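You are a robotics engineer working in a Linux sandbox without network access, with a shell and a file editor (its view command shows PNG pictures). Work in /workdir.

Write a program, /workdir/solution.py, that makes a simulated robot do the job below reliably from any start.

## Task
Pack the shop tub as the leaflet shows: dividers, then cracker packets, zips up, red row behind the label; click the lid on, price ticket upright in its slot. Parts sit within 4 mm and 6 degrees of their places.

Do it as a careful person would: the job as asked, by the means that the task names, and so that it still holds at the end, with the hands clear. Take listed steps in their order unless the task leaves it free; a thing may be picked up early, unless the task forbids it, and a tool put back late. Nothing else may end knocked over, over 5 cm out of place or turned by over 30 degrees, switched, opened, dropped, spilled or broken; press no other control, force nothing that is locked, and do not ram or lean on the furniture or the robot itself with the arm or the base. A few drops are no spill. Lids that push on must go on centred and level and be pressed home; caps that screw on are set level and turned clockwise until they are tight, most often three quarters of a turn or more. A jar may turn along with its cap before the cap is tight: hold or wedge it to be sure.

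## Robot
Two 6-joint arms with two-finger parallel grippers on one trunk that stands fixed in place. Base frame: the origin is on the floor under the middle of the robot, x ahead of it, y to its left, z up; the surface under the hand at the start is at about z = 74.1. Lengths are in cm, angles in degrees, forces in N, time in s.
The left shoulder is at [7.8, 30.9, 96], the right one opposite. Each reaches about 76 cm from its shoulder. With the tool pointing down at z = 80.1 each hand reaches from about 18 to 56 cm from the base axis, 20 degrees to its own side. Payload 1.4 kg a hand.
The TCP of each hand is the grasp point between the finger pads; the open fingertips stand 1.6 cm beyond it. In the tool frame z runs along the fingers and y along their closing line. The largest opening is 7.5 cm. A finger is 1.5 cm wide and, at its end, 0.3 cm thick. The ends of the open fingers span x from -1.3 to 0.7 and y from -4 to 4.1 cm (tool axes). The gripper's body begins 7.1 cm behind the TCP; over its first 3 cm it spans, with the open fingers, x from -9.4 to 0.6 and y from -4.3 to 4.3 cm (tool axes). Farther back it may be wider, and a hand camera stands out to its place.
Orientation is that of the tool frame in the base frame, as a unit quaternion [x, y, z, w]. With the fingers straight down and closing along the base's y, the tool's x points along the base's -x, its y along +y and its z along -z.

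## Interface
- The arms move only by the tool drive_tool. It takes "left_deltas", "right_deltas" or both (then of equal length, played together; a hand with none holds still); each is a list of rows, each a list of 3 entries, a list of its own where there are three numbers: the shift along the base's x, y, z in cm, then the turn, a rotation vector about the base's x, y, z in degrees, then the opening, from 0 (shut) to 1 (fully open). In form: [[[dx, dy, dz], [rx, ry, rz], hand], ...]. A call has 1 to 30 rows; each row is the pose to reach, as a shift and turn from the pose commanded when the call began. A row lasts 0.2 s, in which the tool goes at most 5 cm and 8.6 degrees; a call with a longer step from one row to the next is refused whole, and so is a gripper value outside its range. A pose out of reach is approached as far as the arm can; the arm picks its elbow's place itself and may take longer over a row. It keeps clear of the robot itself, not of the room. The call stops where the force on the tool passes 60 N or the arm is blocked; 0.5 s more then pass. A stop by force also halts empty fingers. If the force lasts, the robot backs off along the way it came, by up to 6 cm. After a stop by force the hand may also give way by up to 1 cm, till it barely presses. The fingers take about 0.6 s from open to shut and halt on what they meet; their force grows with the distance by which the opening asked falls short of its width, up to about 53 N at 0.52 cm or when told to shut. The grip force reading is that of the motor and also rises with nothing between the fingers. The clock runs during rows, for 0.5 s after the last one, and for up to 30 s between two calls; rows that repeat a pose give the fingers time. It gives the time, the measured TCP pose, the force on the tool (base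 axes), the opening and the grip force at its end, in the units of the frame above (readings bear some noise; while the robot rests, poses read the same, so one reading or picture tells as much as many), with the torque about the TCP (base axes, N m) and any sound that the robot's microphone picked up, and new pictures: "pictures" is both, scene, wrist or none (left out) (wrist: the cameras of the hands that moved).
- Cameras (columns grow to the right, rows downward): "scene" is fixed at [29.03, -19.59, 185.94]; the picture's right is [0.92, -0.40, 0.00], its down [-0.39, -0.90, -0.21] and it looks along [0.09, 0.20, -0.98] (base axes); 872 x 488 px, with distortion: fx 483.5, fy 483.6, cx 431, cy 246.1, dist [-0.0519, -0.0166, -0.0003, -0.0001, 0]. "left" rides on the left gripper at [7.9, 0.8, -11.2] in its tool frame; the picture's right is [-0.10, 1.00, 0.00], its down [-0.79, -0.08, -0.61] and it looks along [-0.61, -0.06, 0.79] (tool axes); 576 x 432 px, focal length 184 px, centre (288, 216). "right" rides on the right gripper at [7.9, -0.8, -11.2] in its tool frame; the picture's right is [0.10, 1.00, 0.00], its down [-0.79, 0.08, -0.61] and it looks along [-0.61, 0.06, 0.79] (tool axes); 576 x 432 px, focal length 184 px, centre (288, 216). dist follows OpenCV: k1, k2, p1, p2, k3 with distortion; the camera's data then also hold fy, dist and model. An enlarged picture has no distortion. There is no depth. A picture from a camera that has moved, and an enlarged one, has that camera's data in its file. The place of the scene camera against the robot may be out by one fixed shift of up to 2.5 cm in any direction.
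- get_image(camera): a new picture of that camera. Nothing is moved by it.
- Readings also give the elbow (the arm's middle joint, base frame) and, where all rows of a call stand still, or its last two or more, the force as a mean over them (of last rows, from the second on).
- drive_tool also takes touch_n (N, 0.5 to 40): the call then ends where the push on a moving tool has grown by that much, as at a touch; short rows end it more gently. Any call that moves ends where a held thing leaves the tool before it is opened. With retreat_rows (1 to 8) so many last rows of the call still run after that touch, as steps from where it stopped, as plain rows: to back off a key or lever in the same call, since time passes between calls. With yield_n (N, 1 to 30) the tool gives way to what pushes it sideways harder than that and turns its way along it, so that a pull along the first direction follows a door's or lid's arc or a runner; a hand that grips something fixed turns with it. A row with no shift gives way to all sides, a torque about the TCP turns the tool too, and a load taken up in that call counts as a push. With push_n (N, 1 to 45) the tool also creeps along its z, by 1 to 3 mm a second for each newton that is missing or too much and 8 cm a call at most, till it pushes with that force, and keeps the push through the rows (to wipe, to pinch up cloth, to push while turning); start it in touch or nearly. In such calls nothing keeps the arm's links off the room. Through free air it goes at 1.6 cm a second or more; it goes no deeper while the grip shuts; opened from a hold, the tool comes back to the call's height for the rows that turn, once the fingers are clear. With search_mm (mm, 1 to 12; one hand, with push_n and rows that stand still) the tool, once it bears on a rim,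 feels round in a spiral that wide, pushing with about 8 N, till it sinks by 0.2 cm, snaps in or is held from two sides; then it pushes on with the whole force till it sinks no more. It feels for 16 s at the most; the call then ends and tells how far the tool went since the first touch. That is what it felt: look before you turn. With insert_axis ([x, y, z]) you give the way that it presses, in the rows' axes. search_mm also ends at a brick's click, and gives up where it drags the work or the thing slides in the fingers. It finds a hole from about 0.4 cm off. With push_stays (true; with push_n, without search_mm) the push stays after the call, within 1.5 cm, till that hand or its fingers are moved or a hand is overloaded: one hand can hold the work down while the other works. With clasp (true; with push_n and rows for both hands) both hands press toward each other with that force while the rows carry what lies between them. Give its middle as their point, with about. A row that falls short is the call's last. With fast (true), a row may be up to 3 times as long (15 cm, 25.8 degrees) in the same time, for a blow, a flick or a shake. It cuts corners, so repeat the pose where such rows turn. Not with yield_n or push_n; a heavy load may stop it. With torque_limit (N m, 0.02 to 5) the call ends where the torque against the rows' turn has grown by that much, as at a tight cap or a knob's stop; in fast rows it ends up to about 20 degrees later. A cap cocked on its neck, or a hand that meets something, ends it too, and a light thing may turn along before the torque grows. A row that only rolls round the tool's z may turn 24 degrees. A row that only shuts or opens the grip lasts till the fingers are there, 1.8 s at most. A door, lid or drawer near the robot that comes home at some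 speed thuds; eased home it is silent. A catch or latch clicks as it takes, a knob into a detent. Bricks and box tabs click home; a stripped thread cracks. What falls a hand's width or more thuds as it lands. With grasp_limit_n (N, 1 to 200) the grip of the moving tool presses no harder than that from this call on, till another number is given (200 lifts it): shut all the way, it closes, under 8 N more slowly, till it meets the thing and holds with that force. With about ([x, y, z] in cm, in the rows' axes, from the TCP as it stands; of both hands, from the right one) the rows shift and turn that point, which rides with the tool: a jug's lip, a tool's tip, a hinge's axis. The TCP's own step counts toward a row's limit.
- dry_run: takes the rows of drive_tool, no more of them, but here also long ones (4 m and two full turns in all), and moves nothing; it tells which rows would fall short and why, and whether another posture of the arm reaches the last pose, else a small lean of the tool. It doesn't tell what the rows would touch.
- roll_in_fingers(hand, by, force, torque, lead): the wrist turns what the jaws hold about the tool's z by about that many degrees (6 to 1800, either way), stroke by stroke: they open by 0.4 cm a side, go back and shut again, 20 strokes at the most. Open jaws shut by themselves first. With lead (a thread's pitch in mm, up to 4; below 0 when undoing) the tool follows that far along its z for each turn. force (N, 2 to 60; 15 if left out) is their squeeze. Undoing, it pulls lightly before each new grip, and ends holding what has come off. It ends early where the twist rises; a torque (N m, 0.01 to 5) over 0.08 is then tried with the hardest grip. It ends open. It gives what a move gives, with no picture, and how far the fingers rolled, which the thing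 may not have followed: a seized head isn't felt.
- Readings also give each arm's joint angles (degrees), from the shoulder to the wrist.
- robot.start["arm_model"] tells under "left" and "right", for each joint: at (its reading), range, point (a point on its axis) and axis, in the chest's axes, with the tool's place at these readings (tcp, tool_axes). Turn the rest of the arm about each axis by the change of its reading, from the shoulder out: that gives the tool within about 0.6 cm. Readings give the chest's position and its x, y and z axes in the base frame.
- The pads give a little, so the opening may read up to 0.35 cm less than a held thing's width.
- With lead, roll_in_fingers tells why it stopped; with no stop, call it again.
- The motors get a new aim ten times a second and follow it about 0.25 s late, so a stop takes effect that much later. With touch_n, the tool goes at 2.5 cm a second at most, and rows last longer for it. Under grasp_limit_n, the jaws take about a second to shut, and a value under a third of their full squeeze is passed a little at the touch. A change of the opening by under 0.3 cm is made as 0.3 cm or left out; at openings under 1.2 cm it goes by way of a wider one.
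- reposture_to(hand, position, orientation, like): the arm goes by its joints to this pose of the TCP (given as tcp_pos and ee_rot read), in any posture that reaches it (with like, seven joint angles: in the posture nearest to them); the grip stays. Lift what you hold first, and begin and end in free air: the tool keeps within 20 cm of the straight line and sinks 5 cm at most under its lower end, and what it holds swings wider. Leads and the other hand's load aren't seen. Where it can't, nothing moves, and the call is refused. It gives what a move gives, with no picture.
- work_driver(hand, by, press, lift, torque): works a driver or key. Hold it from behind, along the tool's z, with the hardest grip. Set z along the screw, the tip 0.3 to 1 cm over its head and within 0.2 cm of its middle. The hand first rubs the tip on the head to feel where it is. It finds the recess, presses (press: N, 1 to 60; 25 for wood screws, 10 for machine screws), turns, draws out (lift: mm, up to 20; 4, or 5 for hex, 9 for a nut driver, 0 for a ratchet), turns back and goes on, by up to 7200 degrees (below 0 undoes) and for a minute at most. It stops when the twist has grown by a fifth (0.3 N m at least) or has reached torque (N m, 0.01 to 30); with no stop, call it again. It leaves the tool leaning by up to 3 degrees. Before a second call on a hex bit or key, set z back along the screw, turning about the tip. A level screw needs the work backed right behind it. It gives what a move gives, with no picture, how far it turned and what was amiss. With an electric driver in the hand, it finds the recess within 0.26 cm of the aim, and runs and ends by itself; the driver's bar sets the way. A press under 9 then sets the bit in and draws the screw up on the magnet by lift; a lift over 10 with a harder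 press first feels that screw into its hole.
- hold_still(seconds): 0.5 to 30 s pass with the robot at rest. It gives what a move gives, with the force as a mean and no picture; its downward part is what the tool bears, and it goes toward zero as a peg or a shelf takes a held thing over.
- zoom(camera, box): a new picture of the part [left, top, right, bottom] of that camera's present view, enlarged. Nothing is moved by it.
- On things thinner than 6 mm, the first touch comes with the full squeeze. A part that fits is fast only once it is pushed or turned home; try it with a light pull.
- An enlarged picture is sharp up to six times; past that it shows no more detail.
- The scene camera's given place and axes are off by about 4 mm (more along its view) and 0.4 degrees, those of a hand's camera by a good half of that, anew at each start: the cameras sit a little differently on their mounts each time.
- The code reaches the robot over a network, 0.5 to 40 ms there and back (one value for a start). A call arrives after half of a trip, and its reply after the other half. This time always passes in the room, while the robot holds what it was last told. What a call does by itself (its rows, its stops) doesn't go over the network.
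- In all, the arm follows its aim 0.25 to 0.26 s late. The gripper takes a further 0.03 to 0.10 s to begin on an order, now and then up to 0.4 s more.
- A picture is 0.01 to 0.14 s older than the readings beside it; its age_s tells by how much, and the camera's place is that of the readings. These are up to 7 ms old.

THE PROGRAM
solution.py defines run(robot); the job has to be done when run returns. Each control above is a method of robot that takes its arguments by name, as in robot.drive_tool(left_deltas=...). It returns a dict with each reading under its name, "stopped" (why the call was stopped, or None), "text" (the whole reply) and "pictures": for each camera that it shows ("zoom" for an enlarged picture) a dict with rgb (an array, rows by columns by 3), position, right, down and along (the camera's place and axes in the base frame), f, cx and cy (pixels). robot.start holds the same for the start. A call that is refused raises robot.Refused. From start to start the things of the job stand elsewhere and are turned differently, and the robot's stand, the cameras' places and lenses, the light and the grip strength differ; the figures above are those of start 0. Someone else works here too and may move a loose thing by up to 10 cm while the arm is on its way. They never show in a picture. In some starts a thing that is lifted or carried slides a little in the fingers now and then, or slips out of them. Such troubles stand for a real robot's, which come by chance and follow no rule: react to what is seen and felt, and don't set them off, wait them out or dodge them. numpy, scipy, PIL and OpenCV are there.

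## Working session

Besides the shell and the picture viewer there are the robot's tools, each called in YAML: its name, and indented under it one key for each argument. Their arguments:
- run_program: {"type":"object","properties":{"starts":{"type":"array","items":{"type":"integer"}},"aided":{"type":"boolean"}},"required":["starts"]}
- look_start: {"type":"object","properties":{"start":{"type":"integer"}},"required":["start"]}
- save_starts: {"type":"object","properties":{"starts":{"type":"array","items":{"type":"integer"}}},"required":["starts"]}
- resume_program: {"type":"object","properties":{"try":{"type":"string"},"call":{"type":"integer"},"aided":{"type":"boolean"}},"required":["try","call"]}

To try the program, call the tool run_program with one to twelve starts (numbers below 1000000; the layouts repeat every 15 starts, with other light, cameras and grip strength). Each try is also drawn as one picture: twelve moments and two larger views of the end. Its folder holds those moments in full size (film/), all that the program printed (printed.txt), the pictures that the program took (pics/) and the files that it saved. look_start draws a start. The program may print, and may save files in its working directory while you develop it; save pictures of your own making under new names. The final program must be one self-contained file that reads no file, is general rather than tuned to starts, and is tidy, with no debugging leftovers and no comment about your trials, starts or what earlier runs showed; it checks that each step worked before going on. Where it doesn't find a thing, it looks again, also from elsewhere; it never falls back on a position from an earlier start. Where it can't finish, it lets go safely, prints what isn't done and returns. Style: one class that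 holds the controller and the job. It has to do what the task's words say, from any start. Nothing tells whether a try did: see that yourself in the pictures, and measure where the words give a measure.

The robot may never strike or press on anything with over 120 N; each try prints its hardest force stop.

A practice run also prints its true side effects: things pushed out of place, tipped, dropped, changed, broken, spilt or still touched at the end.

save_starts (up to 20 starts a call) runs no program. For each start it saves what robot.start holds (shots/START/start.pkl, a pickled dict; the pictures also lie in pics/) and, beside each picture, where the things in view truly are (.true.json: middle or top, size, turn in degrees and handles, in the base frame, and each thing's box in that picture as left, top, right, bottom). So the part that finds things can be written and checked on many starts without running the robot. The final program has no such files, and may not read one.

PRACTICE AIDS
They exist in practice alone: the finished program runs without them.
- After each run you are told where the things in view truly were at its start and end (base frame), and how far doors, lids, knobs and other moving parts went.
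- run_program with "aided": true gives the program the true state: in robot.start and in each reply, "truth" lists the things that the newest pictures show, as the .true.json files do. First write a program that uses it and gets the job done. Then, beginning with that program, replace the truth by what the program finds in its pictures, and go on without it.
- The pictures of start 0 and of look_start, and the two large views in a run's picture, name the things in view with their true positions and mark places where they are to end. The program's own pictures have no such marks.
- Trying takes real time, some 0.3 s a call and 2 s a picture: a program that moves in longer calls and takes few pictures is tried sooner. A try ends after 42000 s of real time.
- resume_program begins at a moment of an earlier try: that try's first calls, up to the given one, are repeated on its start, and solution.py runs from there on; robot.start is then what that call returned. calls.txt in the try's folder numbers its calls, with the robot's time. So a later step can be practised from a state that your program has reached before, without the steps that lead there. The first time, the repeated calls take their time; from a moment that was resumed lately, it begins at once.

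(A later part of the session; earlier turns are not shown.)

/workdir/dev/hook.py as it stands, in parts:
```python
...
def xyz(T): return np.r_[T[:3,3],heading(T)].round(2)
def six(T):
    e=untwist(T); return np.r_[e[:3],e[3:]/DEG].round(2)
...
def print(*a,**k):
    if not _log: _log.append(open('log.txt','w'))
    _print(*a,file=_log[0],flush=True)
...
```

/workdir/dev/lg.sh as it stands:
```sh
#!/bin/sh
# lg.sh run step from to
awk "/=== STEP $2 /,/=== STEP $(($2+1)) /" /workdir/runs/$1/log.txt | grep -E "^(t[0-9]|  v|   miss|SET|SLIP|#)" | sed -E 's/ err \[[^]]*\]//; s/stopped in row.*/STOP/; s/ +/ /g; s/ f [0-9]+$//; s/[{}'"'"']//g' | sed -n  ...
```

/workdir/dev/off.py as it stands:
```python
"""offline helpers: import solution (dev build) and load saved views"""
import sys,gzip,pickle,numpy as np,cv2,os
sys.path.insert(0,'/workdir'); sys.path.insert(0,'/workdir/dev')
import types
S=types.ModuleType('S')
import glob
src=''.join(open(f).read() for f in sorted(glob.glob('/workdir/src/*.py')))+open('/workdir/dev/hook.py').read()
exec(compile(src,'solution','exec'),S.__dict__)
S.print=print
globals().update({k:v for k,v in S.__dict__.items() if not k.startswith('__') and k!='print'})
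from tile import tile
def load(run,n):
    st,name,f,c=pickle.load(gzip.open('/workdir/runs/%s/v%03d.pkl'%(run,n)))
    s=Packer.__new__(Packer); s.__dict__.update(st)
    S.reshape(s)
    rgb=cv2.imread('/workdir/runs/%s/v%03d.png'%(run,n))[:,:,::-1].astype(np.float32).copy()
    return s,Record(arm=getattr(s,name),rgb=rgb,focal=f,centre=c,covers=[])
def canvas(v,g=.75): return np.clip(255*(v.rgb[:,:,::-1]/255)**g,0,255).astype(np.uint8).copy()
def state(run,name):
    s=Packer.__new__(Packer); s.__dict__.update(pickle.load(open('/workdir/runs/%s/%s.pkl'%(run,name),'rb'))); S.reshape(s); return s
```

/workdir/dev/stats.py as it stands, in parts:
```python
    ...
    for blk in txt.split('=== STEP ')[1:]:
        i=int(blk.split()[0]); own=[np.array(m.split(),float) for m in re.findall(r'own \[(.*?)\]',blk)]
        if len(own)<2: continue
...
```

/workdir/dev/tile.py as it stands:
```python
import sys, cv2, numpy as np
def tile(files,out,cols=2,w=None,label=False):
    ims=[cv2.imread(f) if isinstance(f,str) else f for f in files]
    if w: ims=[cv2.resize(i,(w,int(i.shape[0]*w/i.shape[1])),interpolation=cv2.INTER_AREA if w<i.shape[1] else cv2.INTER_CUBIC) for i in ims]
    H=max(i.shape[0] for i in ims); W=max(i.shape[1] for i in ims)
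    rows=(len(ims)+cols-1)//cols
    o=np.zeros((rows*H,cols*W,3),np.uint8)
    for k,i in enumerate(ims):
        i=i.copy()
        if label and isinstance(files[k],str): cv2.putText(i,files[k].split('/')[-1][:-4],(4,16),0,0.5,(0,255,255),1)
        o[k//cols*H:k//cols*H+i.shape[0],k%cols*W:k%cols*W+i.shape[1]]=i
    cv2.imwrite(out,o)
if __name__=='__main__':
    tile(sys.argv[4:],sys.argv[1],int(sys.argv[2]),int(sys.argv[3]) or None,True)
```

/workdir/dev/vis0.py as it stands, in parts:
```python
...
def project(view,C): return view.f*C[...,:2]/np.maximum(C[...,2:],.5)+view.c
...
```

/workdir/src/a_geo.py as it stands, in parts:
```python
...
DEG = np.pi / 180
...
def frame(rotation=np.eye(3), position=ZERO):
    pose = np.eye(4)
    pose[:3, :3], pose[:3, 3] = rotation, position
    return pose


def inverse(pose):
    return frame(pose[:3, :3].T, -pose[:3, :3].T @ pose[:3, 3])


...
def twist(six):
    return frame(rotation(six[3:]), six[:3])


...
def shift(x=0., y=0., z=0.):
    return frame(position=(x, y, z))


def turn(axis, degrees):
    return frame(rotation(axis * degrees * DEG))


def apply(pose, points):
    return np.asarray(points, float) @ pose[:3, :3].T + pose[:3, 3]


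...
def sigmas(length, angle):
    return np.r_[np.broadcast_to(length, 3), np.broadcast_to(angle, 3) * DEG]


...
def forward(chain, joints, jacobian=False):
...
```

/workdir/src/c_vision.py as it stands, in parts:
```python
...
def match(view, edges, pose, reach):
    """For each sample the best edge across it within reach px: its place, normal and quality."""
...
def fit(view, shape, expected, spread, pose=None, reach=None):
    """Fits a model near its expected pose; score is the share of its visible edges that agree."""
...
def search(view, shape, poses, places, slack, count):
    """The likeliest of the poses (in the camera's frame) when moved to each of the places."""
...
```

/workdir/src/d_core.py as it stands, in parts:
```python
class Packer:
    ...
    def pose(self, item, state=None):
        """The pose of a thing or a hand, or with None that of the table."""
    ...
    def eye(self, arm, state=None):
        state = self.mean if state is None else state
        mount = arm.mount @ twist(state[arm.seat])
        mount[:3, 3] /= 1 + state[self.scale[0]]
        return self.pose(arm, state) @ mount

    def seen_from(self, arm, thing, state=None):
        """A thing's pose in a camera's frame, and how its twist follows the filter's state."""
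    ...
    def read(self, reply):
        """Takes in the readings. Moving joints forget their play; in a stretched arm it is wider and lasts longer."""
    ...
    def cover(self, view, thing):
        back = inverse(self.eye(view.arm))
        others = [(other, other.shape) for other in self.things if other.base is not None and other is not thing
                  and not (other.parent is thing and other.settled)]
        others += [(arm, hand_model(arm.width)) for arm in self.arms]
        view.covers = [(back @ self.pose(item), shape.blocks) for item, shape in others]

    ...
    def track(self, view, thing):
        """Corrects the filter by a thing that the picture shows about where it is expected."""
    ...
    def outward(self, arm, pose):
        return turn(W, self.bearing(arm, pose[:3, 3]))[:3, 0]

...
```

View /tmp/a.png

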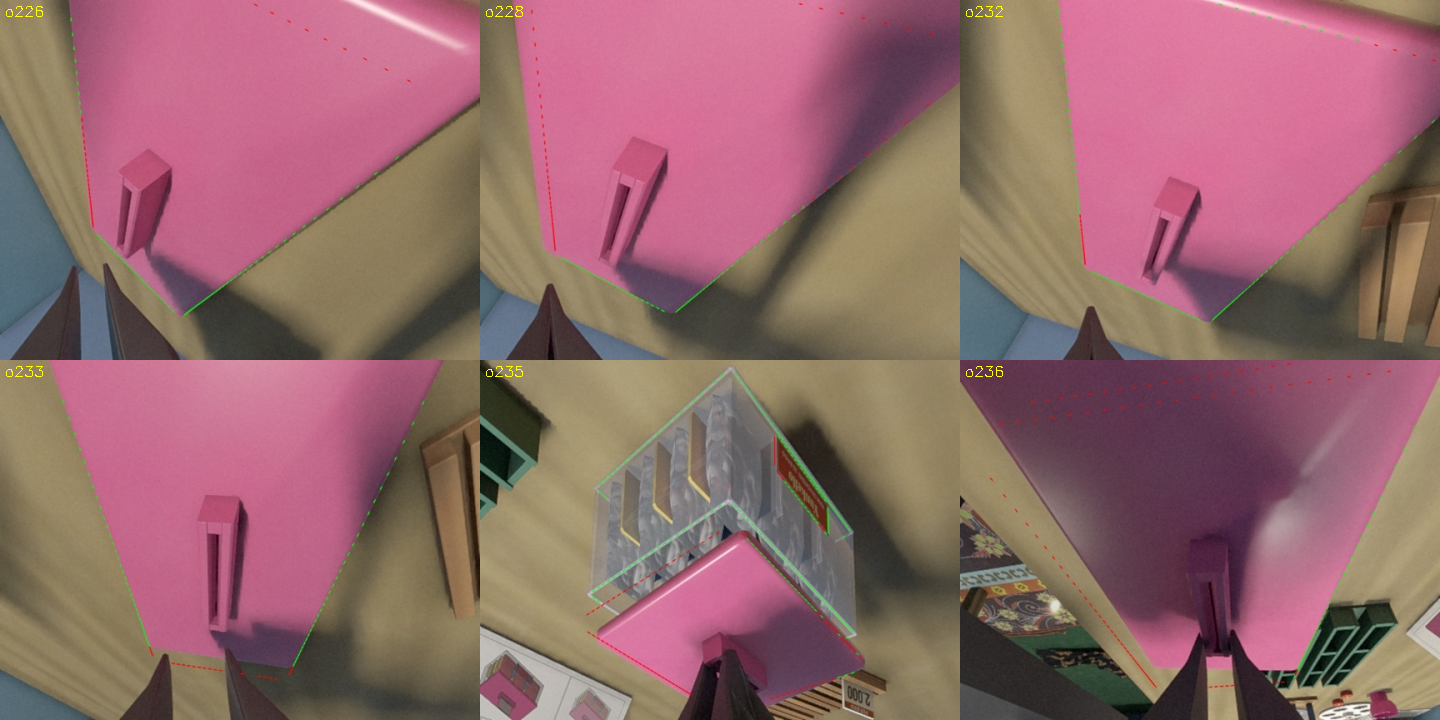

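```bash
cd /workdir/dev; cat > t.py <<'EOF'
from off import *
rng=np.random.default_rng(0)
for n in (226,227,228,231,232,233,235,236):
    s,v=load('064_start115',n); s.cover(v,s.lid); E,slope=s.seen_from(v.arm,s.lid); sp=np.diag(sigmas(1.5,5)**2)
    F=[fit(v,s.lid.shape,E,sp,E@twist(sigmas(.7,3)*rng.normal(size=6)*(k>0)),r) for k in range(6) for r in (26,60)]
    f=max(F,key=lambda f:f.agreed*f.score)
    print(n,'joints',v.arm.joints.round(0),'sc %.2f'%f.score,six(inverse(E)@f.pose),'sd',np.sqrt(np.diag(slope@s.covariance@slope.T))/sigmas(1,1),' '.join('%.1f'%f.score for f in F))
EOF
python3 t.py
```

```text
226 joints [-8. 77. 43.  3. 93. 73.] sc 1.00 [ 0.99  0.45  0.97  1.32  0.86 -0.24] sd [0.42 0.38 0.63 0.81 0.67 0.65] 1.0 1.0 1.0 1.0 1.0 1.0 1.0 1.0 1.0 1.0 1.0 1.0
227 joints [ -8.  59.  80. -16.  93.  74.] sc 1.00 [ 1.78 -0.2   0.09 -0.11  0.95  3.09] sd [1.27 1.53 0.3  0.4  0.33 7.03] 1.0 1.0 1.0 1.0 1.0 1.0 1.0 1.0 1.0 1.0 1.0 1.0
228 joints [ -3.  73.  37.  30. 104.  70.] sc 1.00 [ 2.38 -0.04  0.85  0.34  0.93 -1.02] sd [0.49 0.5  0.63 1.   0.66 0.64] 1.0 1.0 1.0 1.0 1.0 1.0 1.0 1.0 1.0 1.0 1.0 1.0
231 joints [ -1.  72.  34.  36. 108.  69.] sc 1.00 [ 0.19  0.11  0.27 -0.19  0.27 -0.14] sd [0.29 0.25 0.22 0.64 0.41 0.37] 1.0 1.0 1.0 0.8 1.0 0.8 1.0 0.8 0.8 1.0 1.0 1.0
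232 joints [  1.  49.  79.  15. 108.  70.] sc 1.00 [ 0.48 -1.37  0.06 -0.18  0.85 -2.61] sd [1.25 1.38 0.26 0.43 0.31 7.02] 0.8 0.8 1.0 0.8 1.0 0.8 1.0 0.8 0.8 1.0 0.9 1.0
233 joints [ -3.  68.  36.  54. 101.  62.] sc 0.99 [ 1.83 -0.11  0.74  0.35  0.81 -1.32] sd [0.44 0.53 0.55 0.99 0.69 0.65] 1.0 1.0 1.0 1.0 1.0 1.0 1.0 1.0 1.0 1.0 1.0 1.0
235 joints [  5. -33. 116.  53.  70. -23.] sc 0.77 [ 1.76 -0.31 -0.4  -4.84 -0.14  0.87] sd [0.36 0.22 0.33 0.81 1.25 0.82] 0.8 0.8 0.8 0.8 0.8 0.8 0.8 0.8 0.8 0.8 0.8 0.8
236 joints [ 37.  37.  76.  55.  66. -49.] sc 0.81 [ 0.56 -0.59 -0.7   0.44 -0.35 -0.03] sd [0.3  0.06 0.27 0.71 1.2  0.72] 0.8 0.8 0.8 0.8 0.4 0.8 0.4 0.8 0.8 0.8 0.4 0.8
```

```bash
cd /workdir/dev; cat > t.py <<'EOF'
from off import *
import re
rng=np.random.default_rng(0)
for d in sorted(glob.glob('/workdir/runs/064_*/log.txt')):
    run=d.split('/')[-2]; t=open(d).read()
    if 'STEP 20' not in t: continue
    t=t[t.index('STEP 20'):].split("grasp_limit_n': 200")[0]; s0=state(run,'s19'); print(run,s0.mean[s0.left.offset]); prev=None
    for l in t.split('\n'):
        if 'push_n' in l: prev=None
        m=re.match(r'  v(\d+) l .* lid ',l)
        if not m: continue
        s,v=load(run,int(m[1])+('cand' in l and 0)); 
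        if 'cand' in l:
            x=np.array(re.search(r'\[(.*?)\]',l)[1].split(),float); E=inverse(s.eye(v.arm))@shift(*x[:3])@turn(W,x[3])
        else: E,_=s.seen_from(v.arm,s.lid)
        s.cover(v,s.lid); sp=np.diag(sigmas(1.5,5)**2)
        f=max([fit(v,s.lid.shape,E,sp,E,r) for r in (26,60)],key=lambda f:f.agreed*f.score)
        s.mean=s0.mean.copy(); s.mean[s.left.play]=0; P=s.eye(v.arm)@f.pose
        if prev is not None and np.abs(prev[1]-v.arm.joints).max()<.5: continue
        print('  ',m[1],v.arm.joints.round(0),'%.2f'%f.score,'z %.2f'%(P[2,3]-74),'up',(P[:2,2]/DEG).round(1),'' if prev is None else (xyz(P)-xyz(prev[0]))[[0,1,3]],'rest',six(v.arm.rest)); prev=P,v.arm.joints
EOF
python3 t.py
```

```text
064_start111 [-0.87 -0.07 -0.03  4.99 -2.23  0.09]
   220 [ 0. 26. 57. 62. 93.  0.] 0.85 z -0.51 up [ 1.4 -0.5]  rest [ 0.02 -0.04  0.02  0.08  0.02  0.07]
   224 [ -1.  66.  47.  22. 105.  86.] 1.00 z 0.02 up [-0.  -0.4] [0.47 1.11 1.16] rest [-0.    0.01  0.02 -0.11 -0.04  0.01]
   225 [ -0.  41.  90.   9. 106.  88.] 1.00 z -0.06 up [ 0.2 -0.5]  rest [-0.   -0.04 -0.    0.05  0.06  0.  ]
   226 [ -2.  60.  49.  50. 106.  80.] 1.00 z -0.11 up [ 0.3 -0.7] [0.74 1.01 0.99] rest [-0.01  0.04  0.06 -0.2  -0.04 -0.02]
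064_start115 [ 0.55  0.24 -0.56 -3.74  4.14 -1.26]
   224 [-7. 31. 56. 63. 84. -2.] 1.00 z -0.37 up [ 1.  -1.7]  rest [ 0.03 -0.02  0.04  0.01  0.08  0.02]
   226 [-8. 77. 43.  3. 93. 73.] 1.00 z 0.97 up [-1.7 -0.2] [-1.04 -0.96 -1.14] rest [ 0.02  0.03 -0.02  0.13  0.07 -0.  ]
   227 [ -8.  59.  80. -16.  93.  74.] 1.00 z 0.16 up [-0.4 -0.8]  rest [-0.05  0.03 -0.03  0.02 -0.01  0.04]
   228 [ -3.  73.  37.  30. 104.  70.] 1.00 z 0.94 up [-0.8 -0.6] [-0.77 -1.76 -1.05] rest [-0.06  0.05  0.02 -0.08  0.02  0.  ]
   231 [ -1.  72.  34.  36. 108.  69.] 1.00 z 1.16 up [-1.  -0.6] [ 0.01 -0.17 -0.19] rest [-0.02 -0.03 -0.05  0.12 -0.04  0.02]
   232 [  1.  49.  79.  15. 108.  70.] 0.83 z 0.10 up [ 0.2 -0.1]  rest [-0.01  0.01  0.02 -0.03  0.04 -0.14]
   233 [ -3.  68.  36.  54. 101.  62.] 0.99 z 0.83 up [-0.7 -0.6] [-0.89 -1.58 -1.37] rest [ 0.02 -0.01 -0.    0.06  0.04  0.03]
064_start123 [-0.49  0.57  0.3  -0.81 -0.96 -3.57]
   220 [-4. 28. 57. 60. 89.  1.] 1.00 z -1.02 up [ 0.1 -1. ]  rest [-0.01 -0.01 -0.03  0.05 -0.05 -0.08]
   222 [ -7.  79.  36.  10.  73. -82.] 0.97 z -0.94 up [-0.5 -1.1] [-0.28 -0.51  0.03] rest [ 0.05 -0.01 -0.03 -0.04 -0.02 -0.02]
   223 [ -7.  59.  78. -11.  72. -82.] 0.96 z -0.69 up [-0.1 -1. ]  rest [ 0.03 -0.05 -0.03  0.04  0.03 -0.02]
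   224 [ -7.  74.  38.  21.  70. -71.] 0.98 z -0.71 up [ 0.2 -0.5] [ 0.02 -0.27 -0.31] rest [ 0.03  0.04 -0.07 -0.12  0.03 -0.02]
   225 [ -8.  48.  89.  -3.  69. -72.] 0.99 z -0.58 up [ 0.2 -0.5]  rest [-0.01  0.05 -0.02 -0.06  0.07 -0.05]
   226 [ -5.  63.  49.  42.  74. -59.] 1.00 z -0.65 up [ 0.7 -0.8] [ 0.13 -0.4  -0.58] rest [ 0.1  -0.03  0.01  0.12  0.11 -0.05]
064_start124 [ 0.41  0.42 -0.36  1.56  0.62  3.92]
   299 [-2. 16. 76. 51. 89. -4.] 1.00 z -0.90 up [-0.3 -0.9]  rest [ 0.01 -0.02  0.03 -0.07  0.03  0.07]
   301 [ -4.  74.  34.  30. 101.  82.] 1.00 z -0.49 up [ 0.5 -0.8] [-0.38 -0.44  0.19] rest [ 0.03 -0.08 -0.06  0.12  0.09 -0.  ]
   302 [ -2.  47.  91.   1. 102.  83.] 0.03 z 0.09 up [-0.5 -0.6]  rest [-0.03  0.04  0.01 -0.06  0.03  0.09]
   305 [ -6.  69.  34.  60. 110.  47.] 1.00 z -0.41 up [ 0.9 -1.1] [ -5.54   6.07 -27.21] rest [ 0.05  0.05  0.04 -0.11  0.11 -0.02]
064_start125 [-0.02  0.54 -0.19 -1.16  1.02  0.52]
   243 [13. 11. 79. 57. 93.  6.] 1.00 z -0.76 up [ 0.8 -0.5]  rest [-0.01  0.05  0.03  0.04  0.08  0.  ]
   245 [ 10.  73.  34.  32.  84. -79.] 0.96 z -0.30 up [ 0.4 -0.5] [-0.61 -0.26  0.14] rest [ 0.03  0.04 -0.02 -0.06  0.02  0.06]
   246 [ 10.  46.  85.   8.  85. -79.] 1.00 z -0.26 up [ 0.8 -0.3]  rest [ 0.01 -0.03 -0.    0.03  0.   -0.08]
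   247 [  6.  62.  47.  48.  68. -73.] 1.00 z -0.35 up [ 0.1 -0.6] [ 0.02  0.01 -0.02] rest [-0.08  0.04 -0.05 -0.04 -0.03  0.04]
064_start126 [-0.8  -0.07 -0.32  5.24 -2.25 -0.05]
   231 [ 0. 26. 58. 61. 93.  0.] 1.00 z -0.35 up [-0.7 -0.2]  rest [ 0.01  0.05  0.01 -0.   -0.04 -0.  ]
   236 [ -2.  68.  39.  35.  74. -95.] 0.98 z 0.08 up [-0.6 -0.5] [1.1  1.23 1.16] rest [ 0.04  0.05 -0.03 -0.04 -0.    0.01]
   237 [ -2.  41.  90.   9.  74. -95.] 1.00 z 0.07 up [ 0.6 -0.4]  rest [-0.    0.05  0.01 -0.08  0.   -0.  ]
   238 [ -1.  61.  47.  54.  82. -96.] 0.98 z 0.01 up [ 2.  -0.6] [0.74 0.68 0.39] rest [ 0.07 -0.04  0.05  0.12  0.09 -0.01]
   239 [ -1.  61.  48.  50. 112.  84.] 1.00 z -0.06 up [ 0.1 -0.4] [-0.19  0.29  0.38] rest [ 0.03  0.03 -0.   -0.11  0.05  0.03]
064_start131 [ 0.17  0.07 -0.11  0.49 -0.5   3.19]
   236 [-8. 27. 65. 68. 90. -6.] 1.00 z -0.71 up [ 1.2 -1.3]  rest [-0.01  0.05 -0.02 -0.02 -0.08 -0.01]
   238 [ -6.  68.  38.  63. 113.  60.] 1.00 z -0.28 up [ 0.6 -0.8] [-0.28 -0.07 -0.25] rest [-0.01 -0.    0.03  0.1   0.05 -0.06]
064_start132 [-0.32  0.31 -0.72  1.86 -0.34  2.43]
   226 [-19.  13.  78.  52.  84. -12.] 1.00 z -0.65 up [ 1.6 -0.3]  rest [ 0.02  0.01 -0.01 -0.05  0.07 -0.  ]
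   228 [-10.  67.  46.  25. 120.  76.] 1.00 z -0.03 up [-0.  -0.4] [-0.33 -0.4  -0.26] rest [-0.   -0.03 -0.02  0.09  0.04  0.02]
   229 [-16.  66.  48.  22.  96.  74.] 1.00 z -0.06 up [ 0.2 -0.4] [-0.07  0.18  0.13] rest [ 0.01 -0.   -0.01 -0.01  0.06  0.03]
   230 [-17.  42.  90.  10.  95.  73.] 1.00 z -0.13 up [ 0.3 -0.6]  rest [-0.04  0.04  0.05  0.03  0.03 -0.03]
   231 [-13.  60.  49.  52. 108.  68.] 0.99 z -0.14 up [ 0.2 -0.5] [-0.06 -0.01 -0.16] rest [ 0.01 -0.04  0.01  0.1  -0.06 -0.06]
064_start133 [-0.03  0.24 -0.47 -2.04  0.65  2.82]
   248 [-22.  19.  74.  56.  82. -14.] 1.00 z -0.70 up [ 0.9 -1.4]  rest [ 0.04  0.02  0.02  0.   -0.    0.01]
   250 [-19.  72.  41.  22.  94.  53.] 1.00 z 0.01 up [ 0.  -0.5] [-0.64 -0.15 -0.54] rest [-0.08 -0.04 -0.04  0.1  -0.14 -0.02]
   251 [-18.  45.  93.  -3.  96.  54.] 0.98 z -0.05 up [ 0.1 -0.6]  rest [ 0.03 -0.03  0.01  0.05 -0.04  0.09]
   252 [-17.  70.  33.  57. 102.  40.] 0.99 z 0.09 up [ 0.1 -0.5] [-0.17 -0.37 -0.42] rest [ 0.   -0.01 -0.01  0.03  0.04 -0.02]
064_start134 [-0.06  0.6  -0.92  1.64  0.54  0.96]
   220 [12. 27. 60. 66. 93.  6.] 1.00 z -0.48 up [-0.6 -0. ]  rest [ 0.02 -0.04  0.03 -0.02  0.07 -0.03]
   222 [  8.  72.  30.  61.  73. -98.] 0.99 z -0.20 up [-0.5 -0.1] [-0.16 -0.11  0.12] rest [-0.01  0.    0.05  0.    0.11 -0.07]
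064_start137 [-0.04  0.15  0.16  0.01  2.09  2.87]
   226 [ 2. 13. 78. 53. 89. -1.] 1.00 z -0.67 up [-0.5 -0.4]  rest [-0.05 -0.04 -0.01  0.07 -0.07  0.16]
   230 [  -1.   68.   46.   22.   67. -100.] 0.93 z -0.19 up [-0.1 -0.7] [-0.12 -0.47  0.07] rest [-0.02 -0.    0.06 -0.04 -0.07  0.07]
   231 [-0. 75. 31. 32. 98. 81.] 0.22 z 0.60 up [ 0.2 -1.4] [ 0.07  0.51 -0.6 ] rest [-0.03 -0.02  0.02  0.03  0.02 -0.11]
   234 [-2. 81. 31. 14. 95. 80.] 1.00 z -0.18 up [ 0.3 -0.7] [ 5.68  0.8  -0.15] rest [ 0.06  0.    0.02 -0.04  0.03  0.09]
   235 [ -2.  57.  78. -11.  94.  80.] 0.95 z -0.14 up [ 0.6 -0.8]  rest [ 0.08 -0.03  0.03  0.05 -0.04  0.04]
   236 [-1. 75. 31. 33. 97. 79.] 1.00 z -0.27 up [ 0.2 -0.5] [-0.16 -0.17 -0.32] rest [-0.03 -0.03  0.05 -0.01 -0.11 -0.12]
   237 [-1. 44. 91.  4. 97. 79.] 0.99 z -0.14 up [ 0.3 -0.8]  rest [-0.02 -0.07  0.03  0.11 -0.01 -0.06]
   238 [  3.  62.  48.  53. 112.  77.] 1.00 z -0.29 up [ 0.4 -0.7] [-0.19  0.12 -0.27] rest [ 0.02 -0.04  0.01 -0.07 -0.07  0.03]
```

```bash
cd /workdir/dev; cat > t.py <<'EOF'
from off import *
import re
def wr(a):
    c=a.chain; sub=Record(axes=c.axes[:3],points=c.points[:3],zero=c.zero[:3],tool=frame(position=c.points[3])); p=forward(sub,a.joints[:3])[:3,3]; return np.hypot(*(p-c.points[0])[:2])
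for d in sorted(glob.glob('/workdir/runs/064_*/log.txt')):
    run=d.split('/')[-2]; t=open(d).read()
    if 'STEP 19' not in t: continue
    t=t[t.index('STEP 7'):t.index('STEP 19')].split("grasp_limit_n': 30")[0].split('SLIP')[0]; s0=state(run,'s06'); R=[]
    for n in re.findall(r'  v(\d+) r \w+ tray ok',t):
        s,v=load(run,int(n)); E,_=s.seen_from(v.arm,s.tray); s.cover(v,s.tray); f=fit(v,s.tray.shape,E,np.diag(sigmas(1,3)**2),E,16)
        s.mean=s0.mean.copy(); s.mean[s.right.play]=0; P=s.eye(v.arm)@f.pose; Q=s0.pose(s0.tray); h=s.pose(v.arm)[:3,3]; e=apply(P@inverse(Q),h)-h; o=s.outward(v.arm,s.pose(v.arm))
        if f.score>.7: R.append((wr(v.arm),e@np.cross(W,o),e[2]))
    print(run[9:],s0.mean[s0.right.offset].round(1),' '.join('%.0f:%+.1f/%+.1f'%r for r in sorted(R)))
EOF
python3 t.py
```

```text
111 [-0.5  0.4 -0.4  0.9 -1.4  2.5] 35:-0.1/-0.1
115 [ 0.   0.2 -0.1  5.5  1.2  0.2] 37:-0.1/-0.2 38:+0.0/-0.1 38:+0.1/-0.1 42:-0.0/-0.1 42:-0.2/-0.2 43:+0.2/-0.0 46:+0.4/-0.1 47:+0.4/-0.1 47:+0.6/-0.0 47:+0.6/-0.2 48:+0.7/-0.2
123 [ 0.   0.1 -0.  -1.8 -0.5  0.9] 38:+0.0/-0.1 39:+0.1/-0.1 46:+0.0/-0.1
124 [-0.2  0.1  0.3  1.7  0.2 -1.3] 40:-0.1/-0.1 46:-0.3/-0.1 49:-0.2/+0.0
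125 [ 0.3 -0.2 -0.   2.8  1.8 -3.1] 
126 [-0.6  0.3 -0.4  1.  -1.4  2.9] 35:-0.1/-0.1
131 [ 0.2 -0.   0.3  1.6  1.6  0. ] 36:-0.0/-0.2 38:-0.1/-0.1 44:+0.1/-0.1
132 [ 0.1  0.1 -0.1 -1.5 -0.2 -3.7] 42:+0.1/-0.2 44:+0.1/-0.1 48:+0.1/-0.1
133 [ 0.1  0.3  0.  -0.5  1.4  3.1] 40:-0.1/-0.1 42:-0.0/-0.1 49:-0.2/-0.1
134 [-0.2 -0.1 -0.3  3.  -0.4 -0.7] 40:-0.2/-0.1 41:-0.3/-0.1 44:-0.0/-0.1
137 [-0.1 -0.1 -0.2  1.5 -0.6  2.7] 33:-0.1/-0.1 36:-0.2/-0.1 40:-0.2/-0.1 41:-0.3/-0.1 44:-0.0/-0.0 48:-0.0/+0.1 48:-0.1/+0.1
```

```bash
cd /workdir; cat > dev/aud.py <<'EOF'
import re,sys,glob,numpy as np
np.set_printoptions(precision=2,suppress=True,linewidth=200)
for f in sorted(glob.glob('/workdir/runs/%s_*/log.txt'%sys.argv[1])):
    t=open(f).read(); A=np.array([m.split() for m in re.findall(r'audit \w+ cracker packet \[(.*?)\]',t)],float)
    if not len(A): continue
    M=[];O=[];F=[]
    for b in t.split('=== STEP ')[8:20]:
        m=re.findall(r'miss \[(.*?)\] own \[(.*?)\]',b); k=re.findall(r't\S+ r \[(.*?)\].*F \[(.*?)\]',b)
        if len(m)>4 and 'SLIP' not in b:
            H=np.array([x[0].split() for x in k[-4:]],float); M.append(np.r_[H[1:,0]-H[0,0],float(k[-3][1].split()[2])]); O.append(np.r_[np.array(m[-2][1].split(),float)[[1,3]],float(m[-3][0].split()[1])])
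    print(f.split('/')[-2][9:],'mean',A.mean(0),'sd',A.std(0)[:2],'| hand dx place,open,lift Fz',np.mean(M,0),'own v,roll,miss',np.mean(O,0),'flips',len(re.findall(r'xxx',t)))
EOF
python3 dev/aud.py 064; grep "audit.*packet" runs/064_start{111,123,137}/log.txt | cut -d' ' -f4,7- | cut -c1-50 | paste - - - 
```

```text
111 mean [-0.01  0.05  0.07] sd [0.11 0.11] | hand dx place,open,lift Fz [0.01 0.02 0.01 1.89] own v,roll,miss [-0.04 -0.2   0.03] flips 0
115 mean [-0.02  0.01  0.06] sd [0.08 0.07] | hand dx place,open,lift Fz [ 0.   -0.01 -0.    4.72] own v,roll,miss [-0.04 -0.2   0.05] flips 0
123 mean [0.15 0.08 0.07] sd [0.09 0.06] | hand dx place,open,lift Fz [0.03 0.04 0.03 3.79] own v,roll,miss [-0.02 -0.15  0.04] flips 0
124 mean [0.03 0.06 0.07] sd [0.11 0.08] | hand dx place,open,lift Fz [-0.04 -0.05 -0.07  3.42] own v,roll,miss [0.02 0.17 0.  ] flips 0
125 mean [ 0.08 -0.01  0.08] sd [0.06 0.1 ] | hand dx place,open,lift Fz [0.03 0.01 0.02 2.04] own v,roll,miss [0.   0.02 0.01] flips 0
126 mean [ 0.06 -0.02  0.07] sd [0.06 0.07] | hand dx place,open,lift Fz [ 0.01 -0.01  0.01  3.39] own v,roll,miss [0.01 0.05 0.08] flips 0
131 mean [0.06 0.15 0.06] sd [0.08 0.16] | hand dx place,open,lift Fz [0.03 0.01 0.01 2.25] own v,roll,miss [0.   0.01 0.03] flips 0
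132 mean [0.08 0.1  0.07] sd [0.09 0.08] | hand dx place,open,lift Fz [0.02 0.01 0.03 2.68] own v,roll,miss [0.01 0.02 0.02] flips 0
133 mean [ 0.1  -0.    0.07] sd [0.05 0.09] | hand dx place,open,lift Fz [-0.   -0.02 -0.03  3.4 ] own v,roll,miss [-0.03 -0.15  0.08] flips 0
134 mean [0.07 0.02 0.17] sd [0.08 0.07] | hand dx place,open,lift Fz [-0.02 -0.03  0.02  3.33] own v,roll,miss [-0.01 -0.11  0.05] flips 0
137 mean [ 0.08 -0.01  0.17] sd [0.1 0.1] | hand dx place,open,lift Fz [0.03 0.02 0.03 2.26] own v,roll,miss [-0.    0.04 -0.  ] flips 0
red [-0.1  -0.05  0.07] yaw 0.0 tilt 0.0	red [-0.15  0.15  0.07] yaw 0.0 tilt 0.0	red [-0.06 -0.05  0.07] yaw 0.0 tilt 0.0
orange [ 0.05 -0.05  0.07] yaw 0.0 tilt 0.0	orange [0.06 0.05 0.07] yaw 0.0 tilt 0.0	orange [ 0.   -0.05  0.07] yaw 0.0 tilt 0.0
green [-0.2   0.05  0.07] yaw 0.0 tilt 0.0	green [-0.06  0.05  0.07] yaw 0.0 tilt 0.0	green [0.16 0.25 0.07] yaw 0.0 tilt 0.0
white [0.16 0.25 0.07] yaw -1.0 tilt 0.0	white [ 0.05 -0.05  0.07] yaw 0.0 tilt 0.0	white [0.   0.05 0.07] yaw 0.0 tilt 0.0
red [0.1  0.07 0.07] yaw 0.0 tilt 0.0	red [0.12 0.07 0.07] yaw 0.0 tilt 0.0	red [0.17 0.07 0.07] yaw 0.0 tilt 0.0
orange [ 0.07 -0.01  0.07] yaw 0.0 tilt 0.0	orange [0.22 0.09 0.07] yaw 0.0 tilt 0.0	orange [0.1  0.09 0.07] yaw 0.0 tilt 0.0
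green [0.   0.11 0.07] yaw 0.0 tilt 0.0	green [0.07 0.2  0.07] yaw 0.0 tilt 0.0	green [0.32 0.11 0.07] yaw 0.0 tilt 0.0
white [0.27 0.12 0.07] yaw 0.0 tilt 0.0	white [0.2  0.12 0.07] yaw 0.0 tilt 0.0	white [ 0.12 -0.07  0.07] yaw 0.0 tilt 0.0
red [0.03 0.11 0.17] yaw 0.0 tilt 0.0	red [ 0.01 -0.19  0.17] yaw 0.0 tilt 0.0	red [-0.06  0.1   0.17] yaw 0.0 tilt 0.0
orange [ 0.09 -0.07  0.17] yaw 0.0 tilt 0.0	orange [0.06 0.04 0.17] yaw 0.0 tilt 0.0	green [ 0.02 -0.04  0.17] yaw 0.0 tilt 0.0
green [ 0.01 -0.03  0.17] yaw 0.0 tilt 0.0	white [0.16 0.1  0.17] yaw 0.0 tilt 0.0	white [ 0.08 -0.01  0.17] yaw 0.0 tilt 0.0
green [ 0.24 -0.15  0.17] yaw 0.0 tilt 0.0	white [0.29 0.08 0.17] yaw 0.0 tilt 0.0	
```

```bash
cd /workdir; grep -nE "JOLT tub|cand.*tub|=== STEP (7|19|20|21) " runs/064_start131/log.txt | cut -c1-130; sh dev/lg.sh 064_start131 20 | tail -22; cd dev; cat > t.py <<'EOF'
from off import *
ims=[]
for n in (174,175,183,184,201,202):
    s,v=load('064_start131',n); s.track(v,s.tub); p=[p for p in s.packets if p.name.startswith('green')][0]; P=inverse(s.eye(v.arm))@s.pose(p); im=canvas(v)
    x=project(v,apply(P,[(-2.7,0,8.4),(2.7,0,8.4)]))
    for q in x: cv2.circle(im,tuple(q.round().astype(int)),2,(0,0,255),1)
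    c=x.mean(0); ims.append(cv2.resize(cv2.getRectSubPix(im,(200,170),tuple(map(float,c))),None,fx=2.2,fy=2.2,interpolation=cv2.INTER_CUBIC))
cv2.imwrite('/tmp/a.png',np.vstack([np.hstack(ims[k::2]) for k in (0,1)]))
EOF
python3 t.py
```

```text
45:  v027 l cand 5.6s [ 54.53   0.98  74.28 -74.2 ] tub ok sc 0.81 n 181 sur 2.0 d [0. 0. 0. 0. 0. 0.] f 340
46:  v028 l cand 2.5s [ 54.52   0.94  74.27 -74.3 ] tub ok sc 0.84 n 186 sur 3.3 d [0. 0. 0. 0. 0. 0.] f 530
47:  v029 r cand 4.3s [ 54.39   1.27  73.81 -74.62] tub ok sc 0.80 n 178 sur 0.6 d [0. 0. 0. 0. 0. 0.] f 603
48:  v030 r cand 1.0s [ 54.39   1.26  73.82 -74.65] tub ok sc 0.88 n 194 sur 0.7 d [0. 0. 0. 0. 0. 0.] f 829
138:  v054 r JOLT tub ok sc 0.94 n 181 sur 0.1 d [ 0.08 -0.02  0.    0.    0.    0.13] f 663
182:  v066 r JOLT tub ok sc 0.94 n 173 sur 0.1 d [-0.01  0.15  0.    0.   -0.   -0.15] f 663
207:  v073 l JOLT tub ok sc 0.57 n 97 sur 0.8 d [-0.11 -0.17 -0.03  0.    0.06  0.  ] f 288
211:  v074 r JOLT tub ok sc 0.94 n 166 sur 0.2 d [-0.02  0.18  0.    0.    0.   -0.03] f 663
251:  v085 l JOLT tub ok sc 0.81 n 138 sur 2.1 d [ 0.19 -0.08  0.07 -0.   -0.11 -0.17] f 288
282:=== STEP 7 red packet
296:  v097 r JOLT tub ok sc 0.95 n 104 sur 4.1 d [-0.49 -0.16  0.24  0.1   0.59  0.06] f 457
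302:  v099 r JOLT tub ok sc 0.89 n 96 sur 0.9 d [-0.18 -0.08  0.03 -0.    0.14  0.09] f 457
343:  v113 r JOLT tub ok sc 0.87 n 128 sur 0.2 d [-0.12 -0.07  0.02  0.02  0.03  0.18] f 332
725:=== STEP 19 tray back in its place
727:=== STEP 20 lid
765:=== STEP 21 ticket
 v240 r track tub ok sc 0.91 n 127 sur 0.3 d [-0. 0.01 -0.02 -0.04 0.01 0. ]
 v240 r track lid ok sc 1.00 n 97 sur 0.8 d [ 0.05 -0.02 0. 0.02 0.04 0.12]
 v241 l track tub FAIL sc 0.00 n 0 sur 0.0 d [0. 0. 0. 0. 0. 0.]
 v241 l track lid ok sc 1.00 n 92 sur 1.1 d [ 0.15 0. -0.03 0.08 -0.07 0.16]
 miss [ 0.18 0. 0.01 -0.08 0.17 -0.39] own [ 0.45 -0. 0.06 -0.22 0.69 0.08]
t765.9 l [37.04 -1.5 86.82] w 1.44 F [-0.6 0.1 -0.6] touch_n: 8 
 v242 r track tub ok sc 0.84 n 66 sur 0.1 d [-0.01 -0.01 -0.01 -0.01 0. 0.01]
 v242 r track lid ok sc 1.00 n 96 sur 0.3 d [ 0.03 -0.01 0.03 -0.04 -0.02 -0.02]
 v243 l track tub FAIL sc 0.00 n 0 sur 0.0 d [0. 0. 0. 0. 0. 0.]
 v243 l track lid ok sc 0.99 n 91 sur 0.1 d [ 0. 0. -0. 0.01 0.02 -0.01]
 miss [-0.07 0.02 0.01 0.15 0.15 0.03] own [ 0.45 -0. 0.06 -0.23 0.71 0.06]
t767.8 l [37.16 -1.56 85.99] w 1.44 F [ 0.4 -0.7 1.1] touch_n: 8 
 miss [-0.16 -0.09 0.05 0.07 0.23 0.06] own [ 0.45 -0. 0.06 -0.23 0.71 0.06]
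t770.7 l [37.15 -1.64 85.68] w 1.44 F [ 1.3 0.5 14.2] push_n: 15 snap
t771.5 l [37.17 -1.65 85.77] w 1.44 F [-0.7 0. 5.6] snap
t772.4 l [37.43 -1.8 85.78] w 3.04 F [-0.3 0.4 4.8] snap
t774.2 l [37.22 -1.59 93.29] w 3.04 F [-0.7 0.6 -0.4] snap
 v244 r track tub ok sc 0.81 n 64 sur 0.2 d [ 0.21 -0.19 -0. 0. -0. 0.42]
 v244 r track lid ok sc 0.99 n 115 sur 1.4 d [-0.07 0.07 -0.17 -0.7 0.29 -0.34]
 v245 l track tub FAIL sc 0.00 n 0 sur 0.0 d [0. 0. 0. 0. 0. 0.]
 v245 l track lid ok sc 1.00 n 92 sur 2.2 d [-0.22 0.05 -0.04 0.12 0.29 0. ]
 miss [-0.08 0.07 -0.17 -0.65 0.34 -0.32] own [-0.08 0.07 -0.17 -0.65 0.34 -0.32]
```

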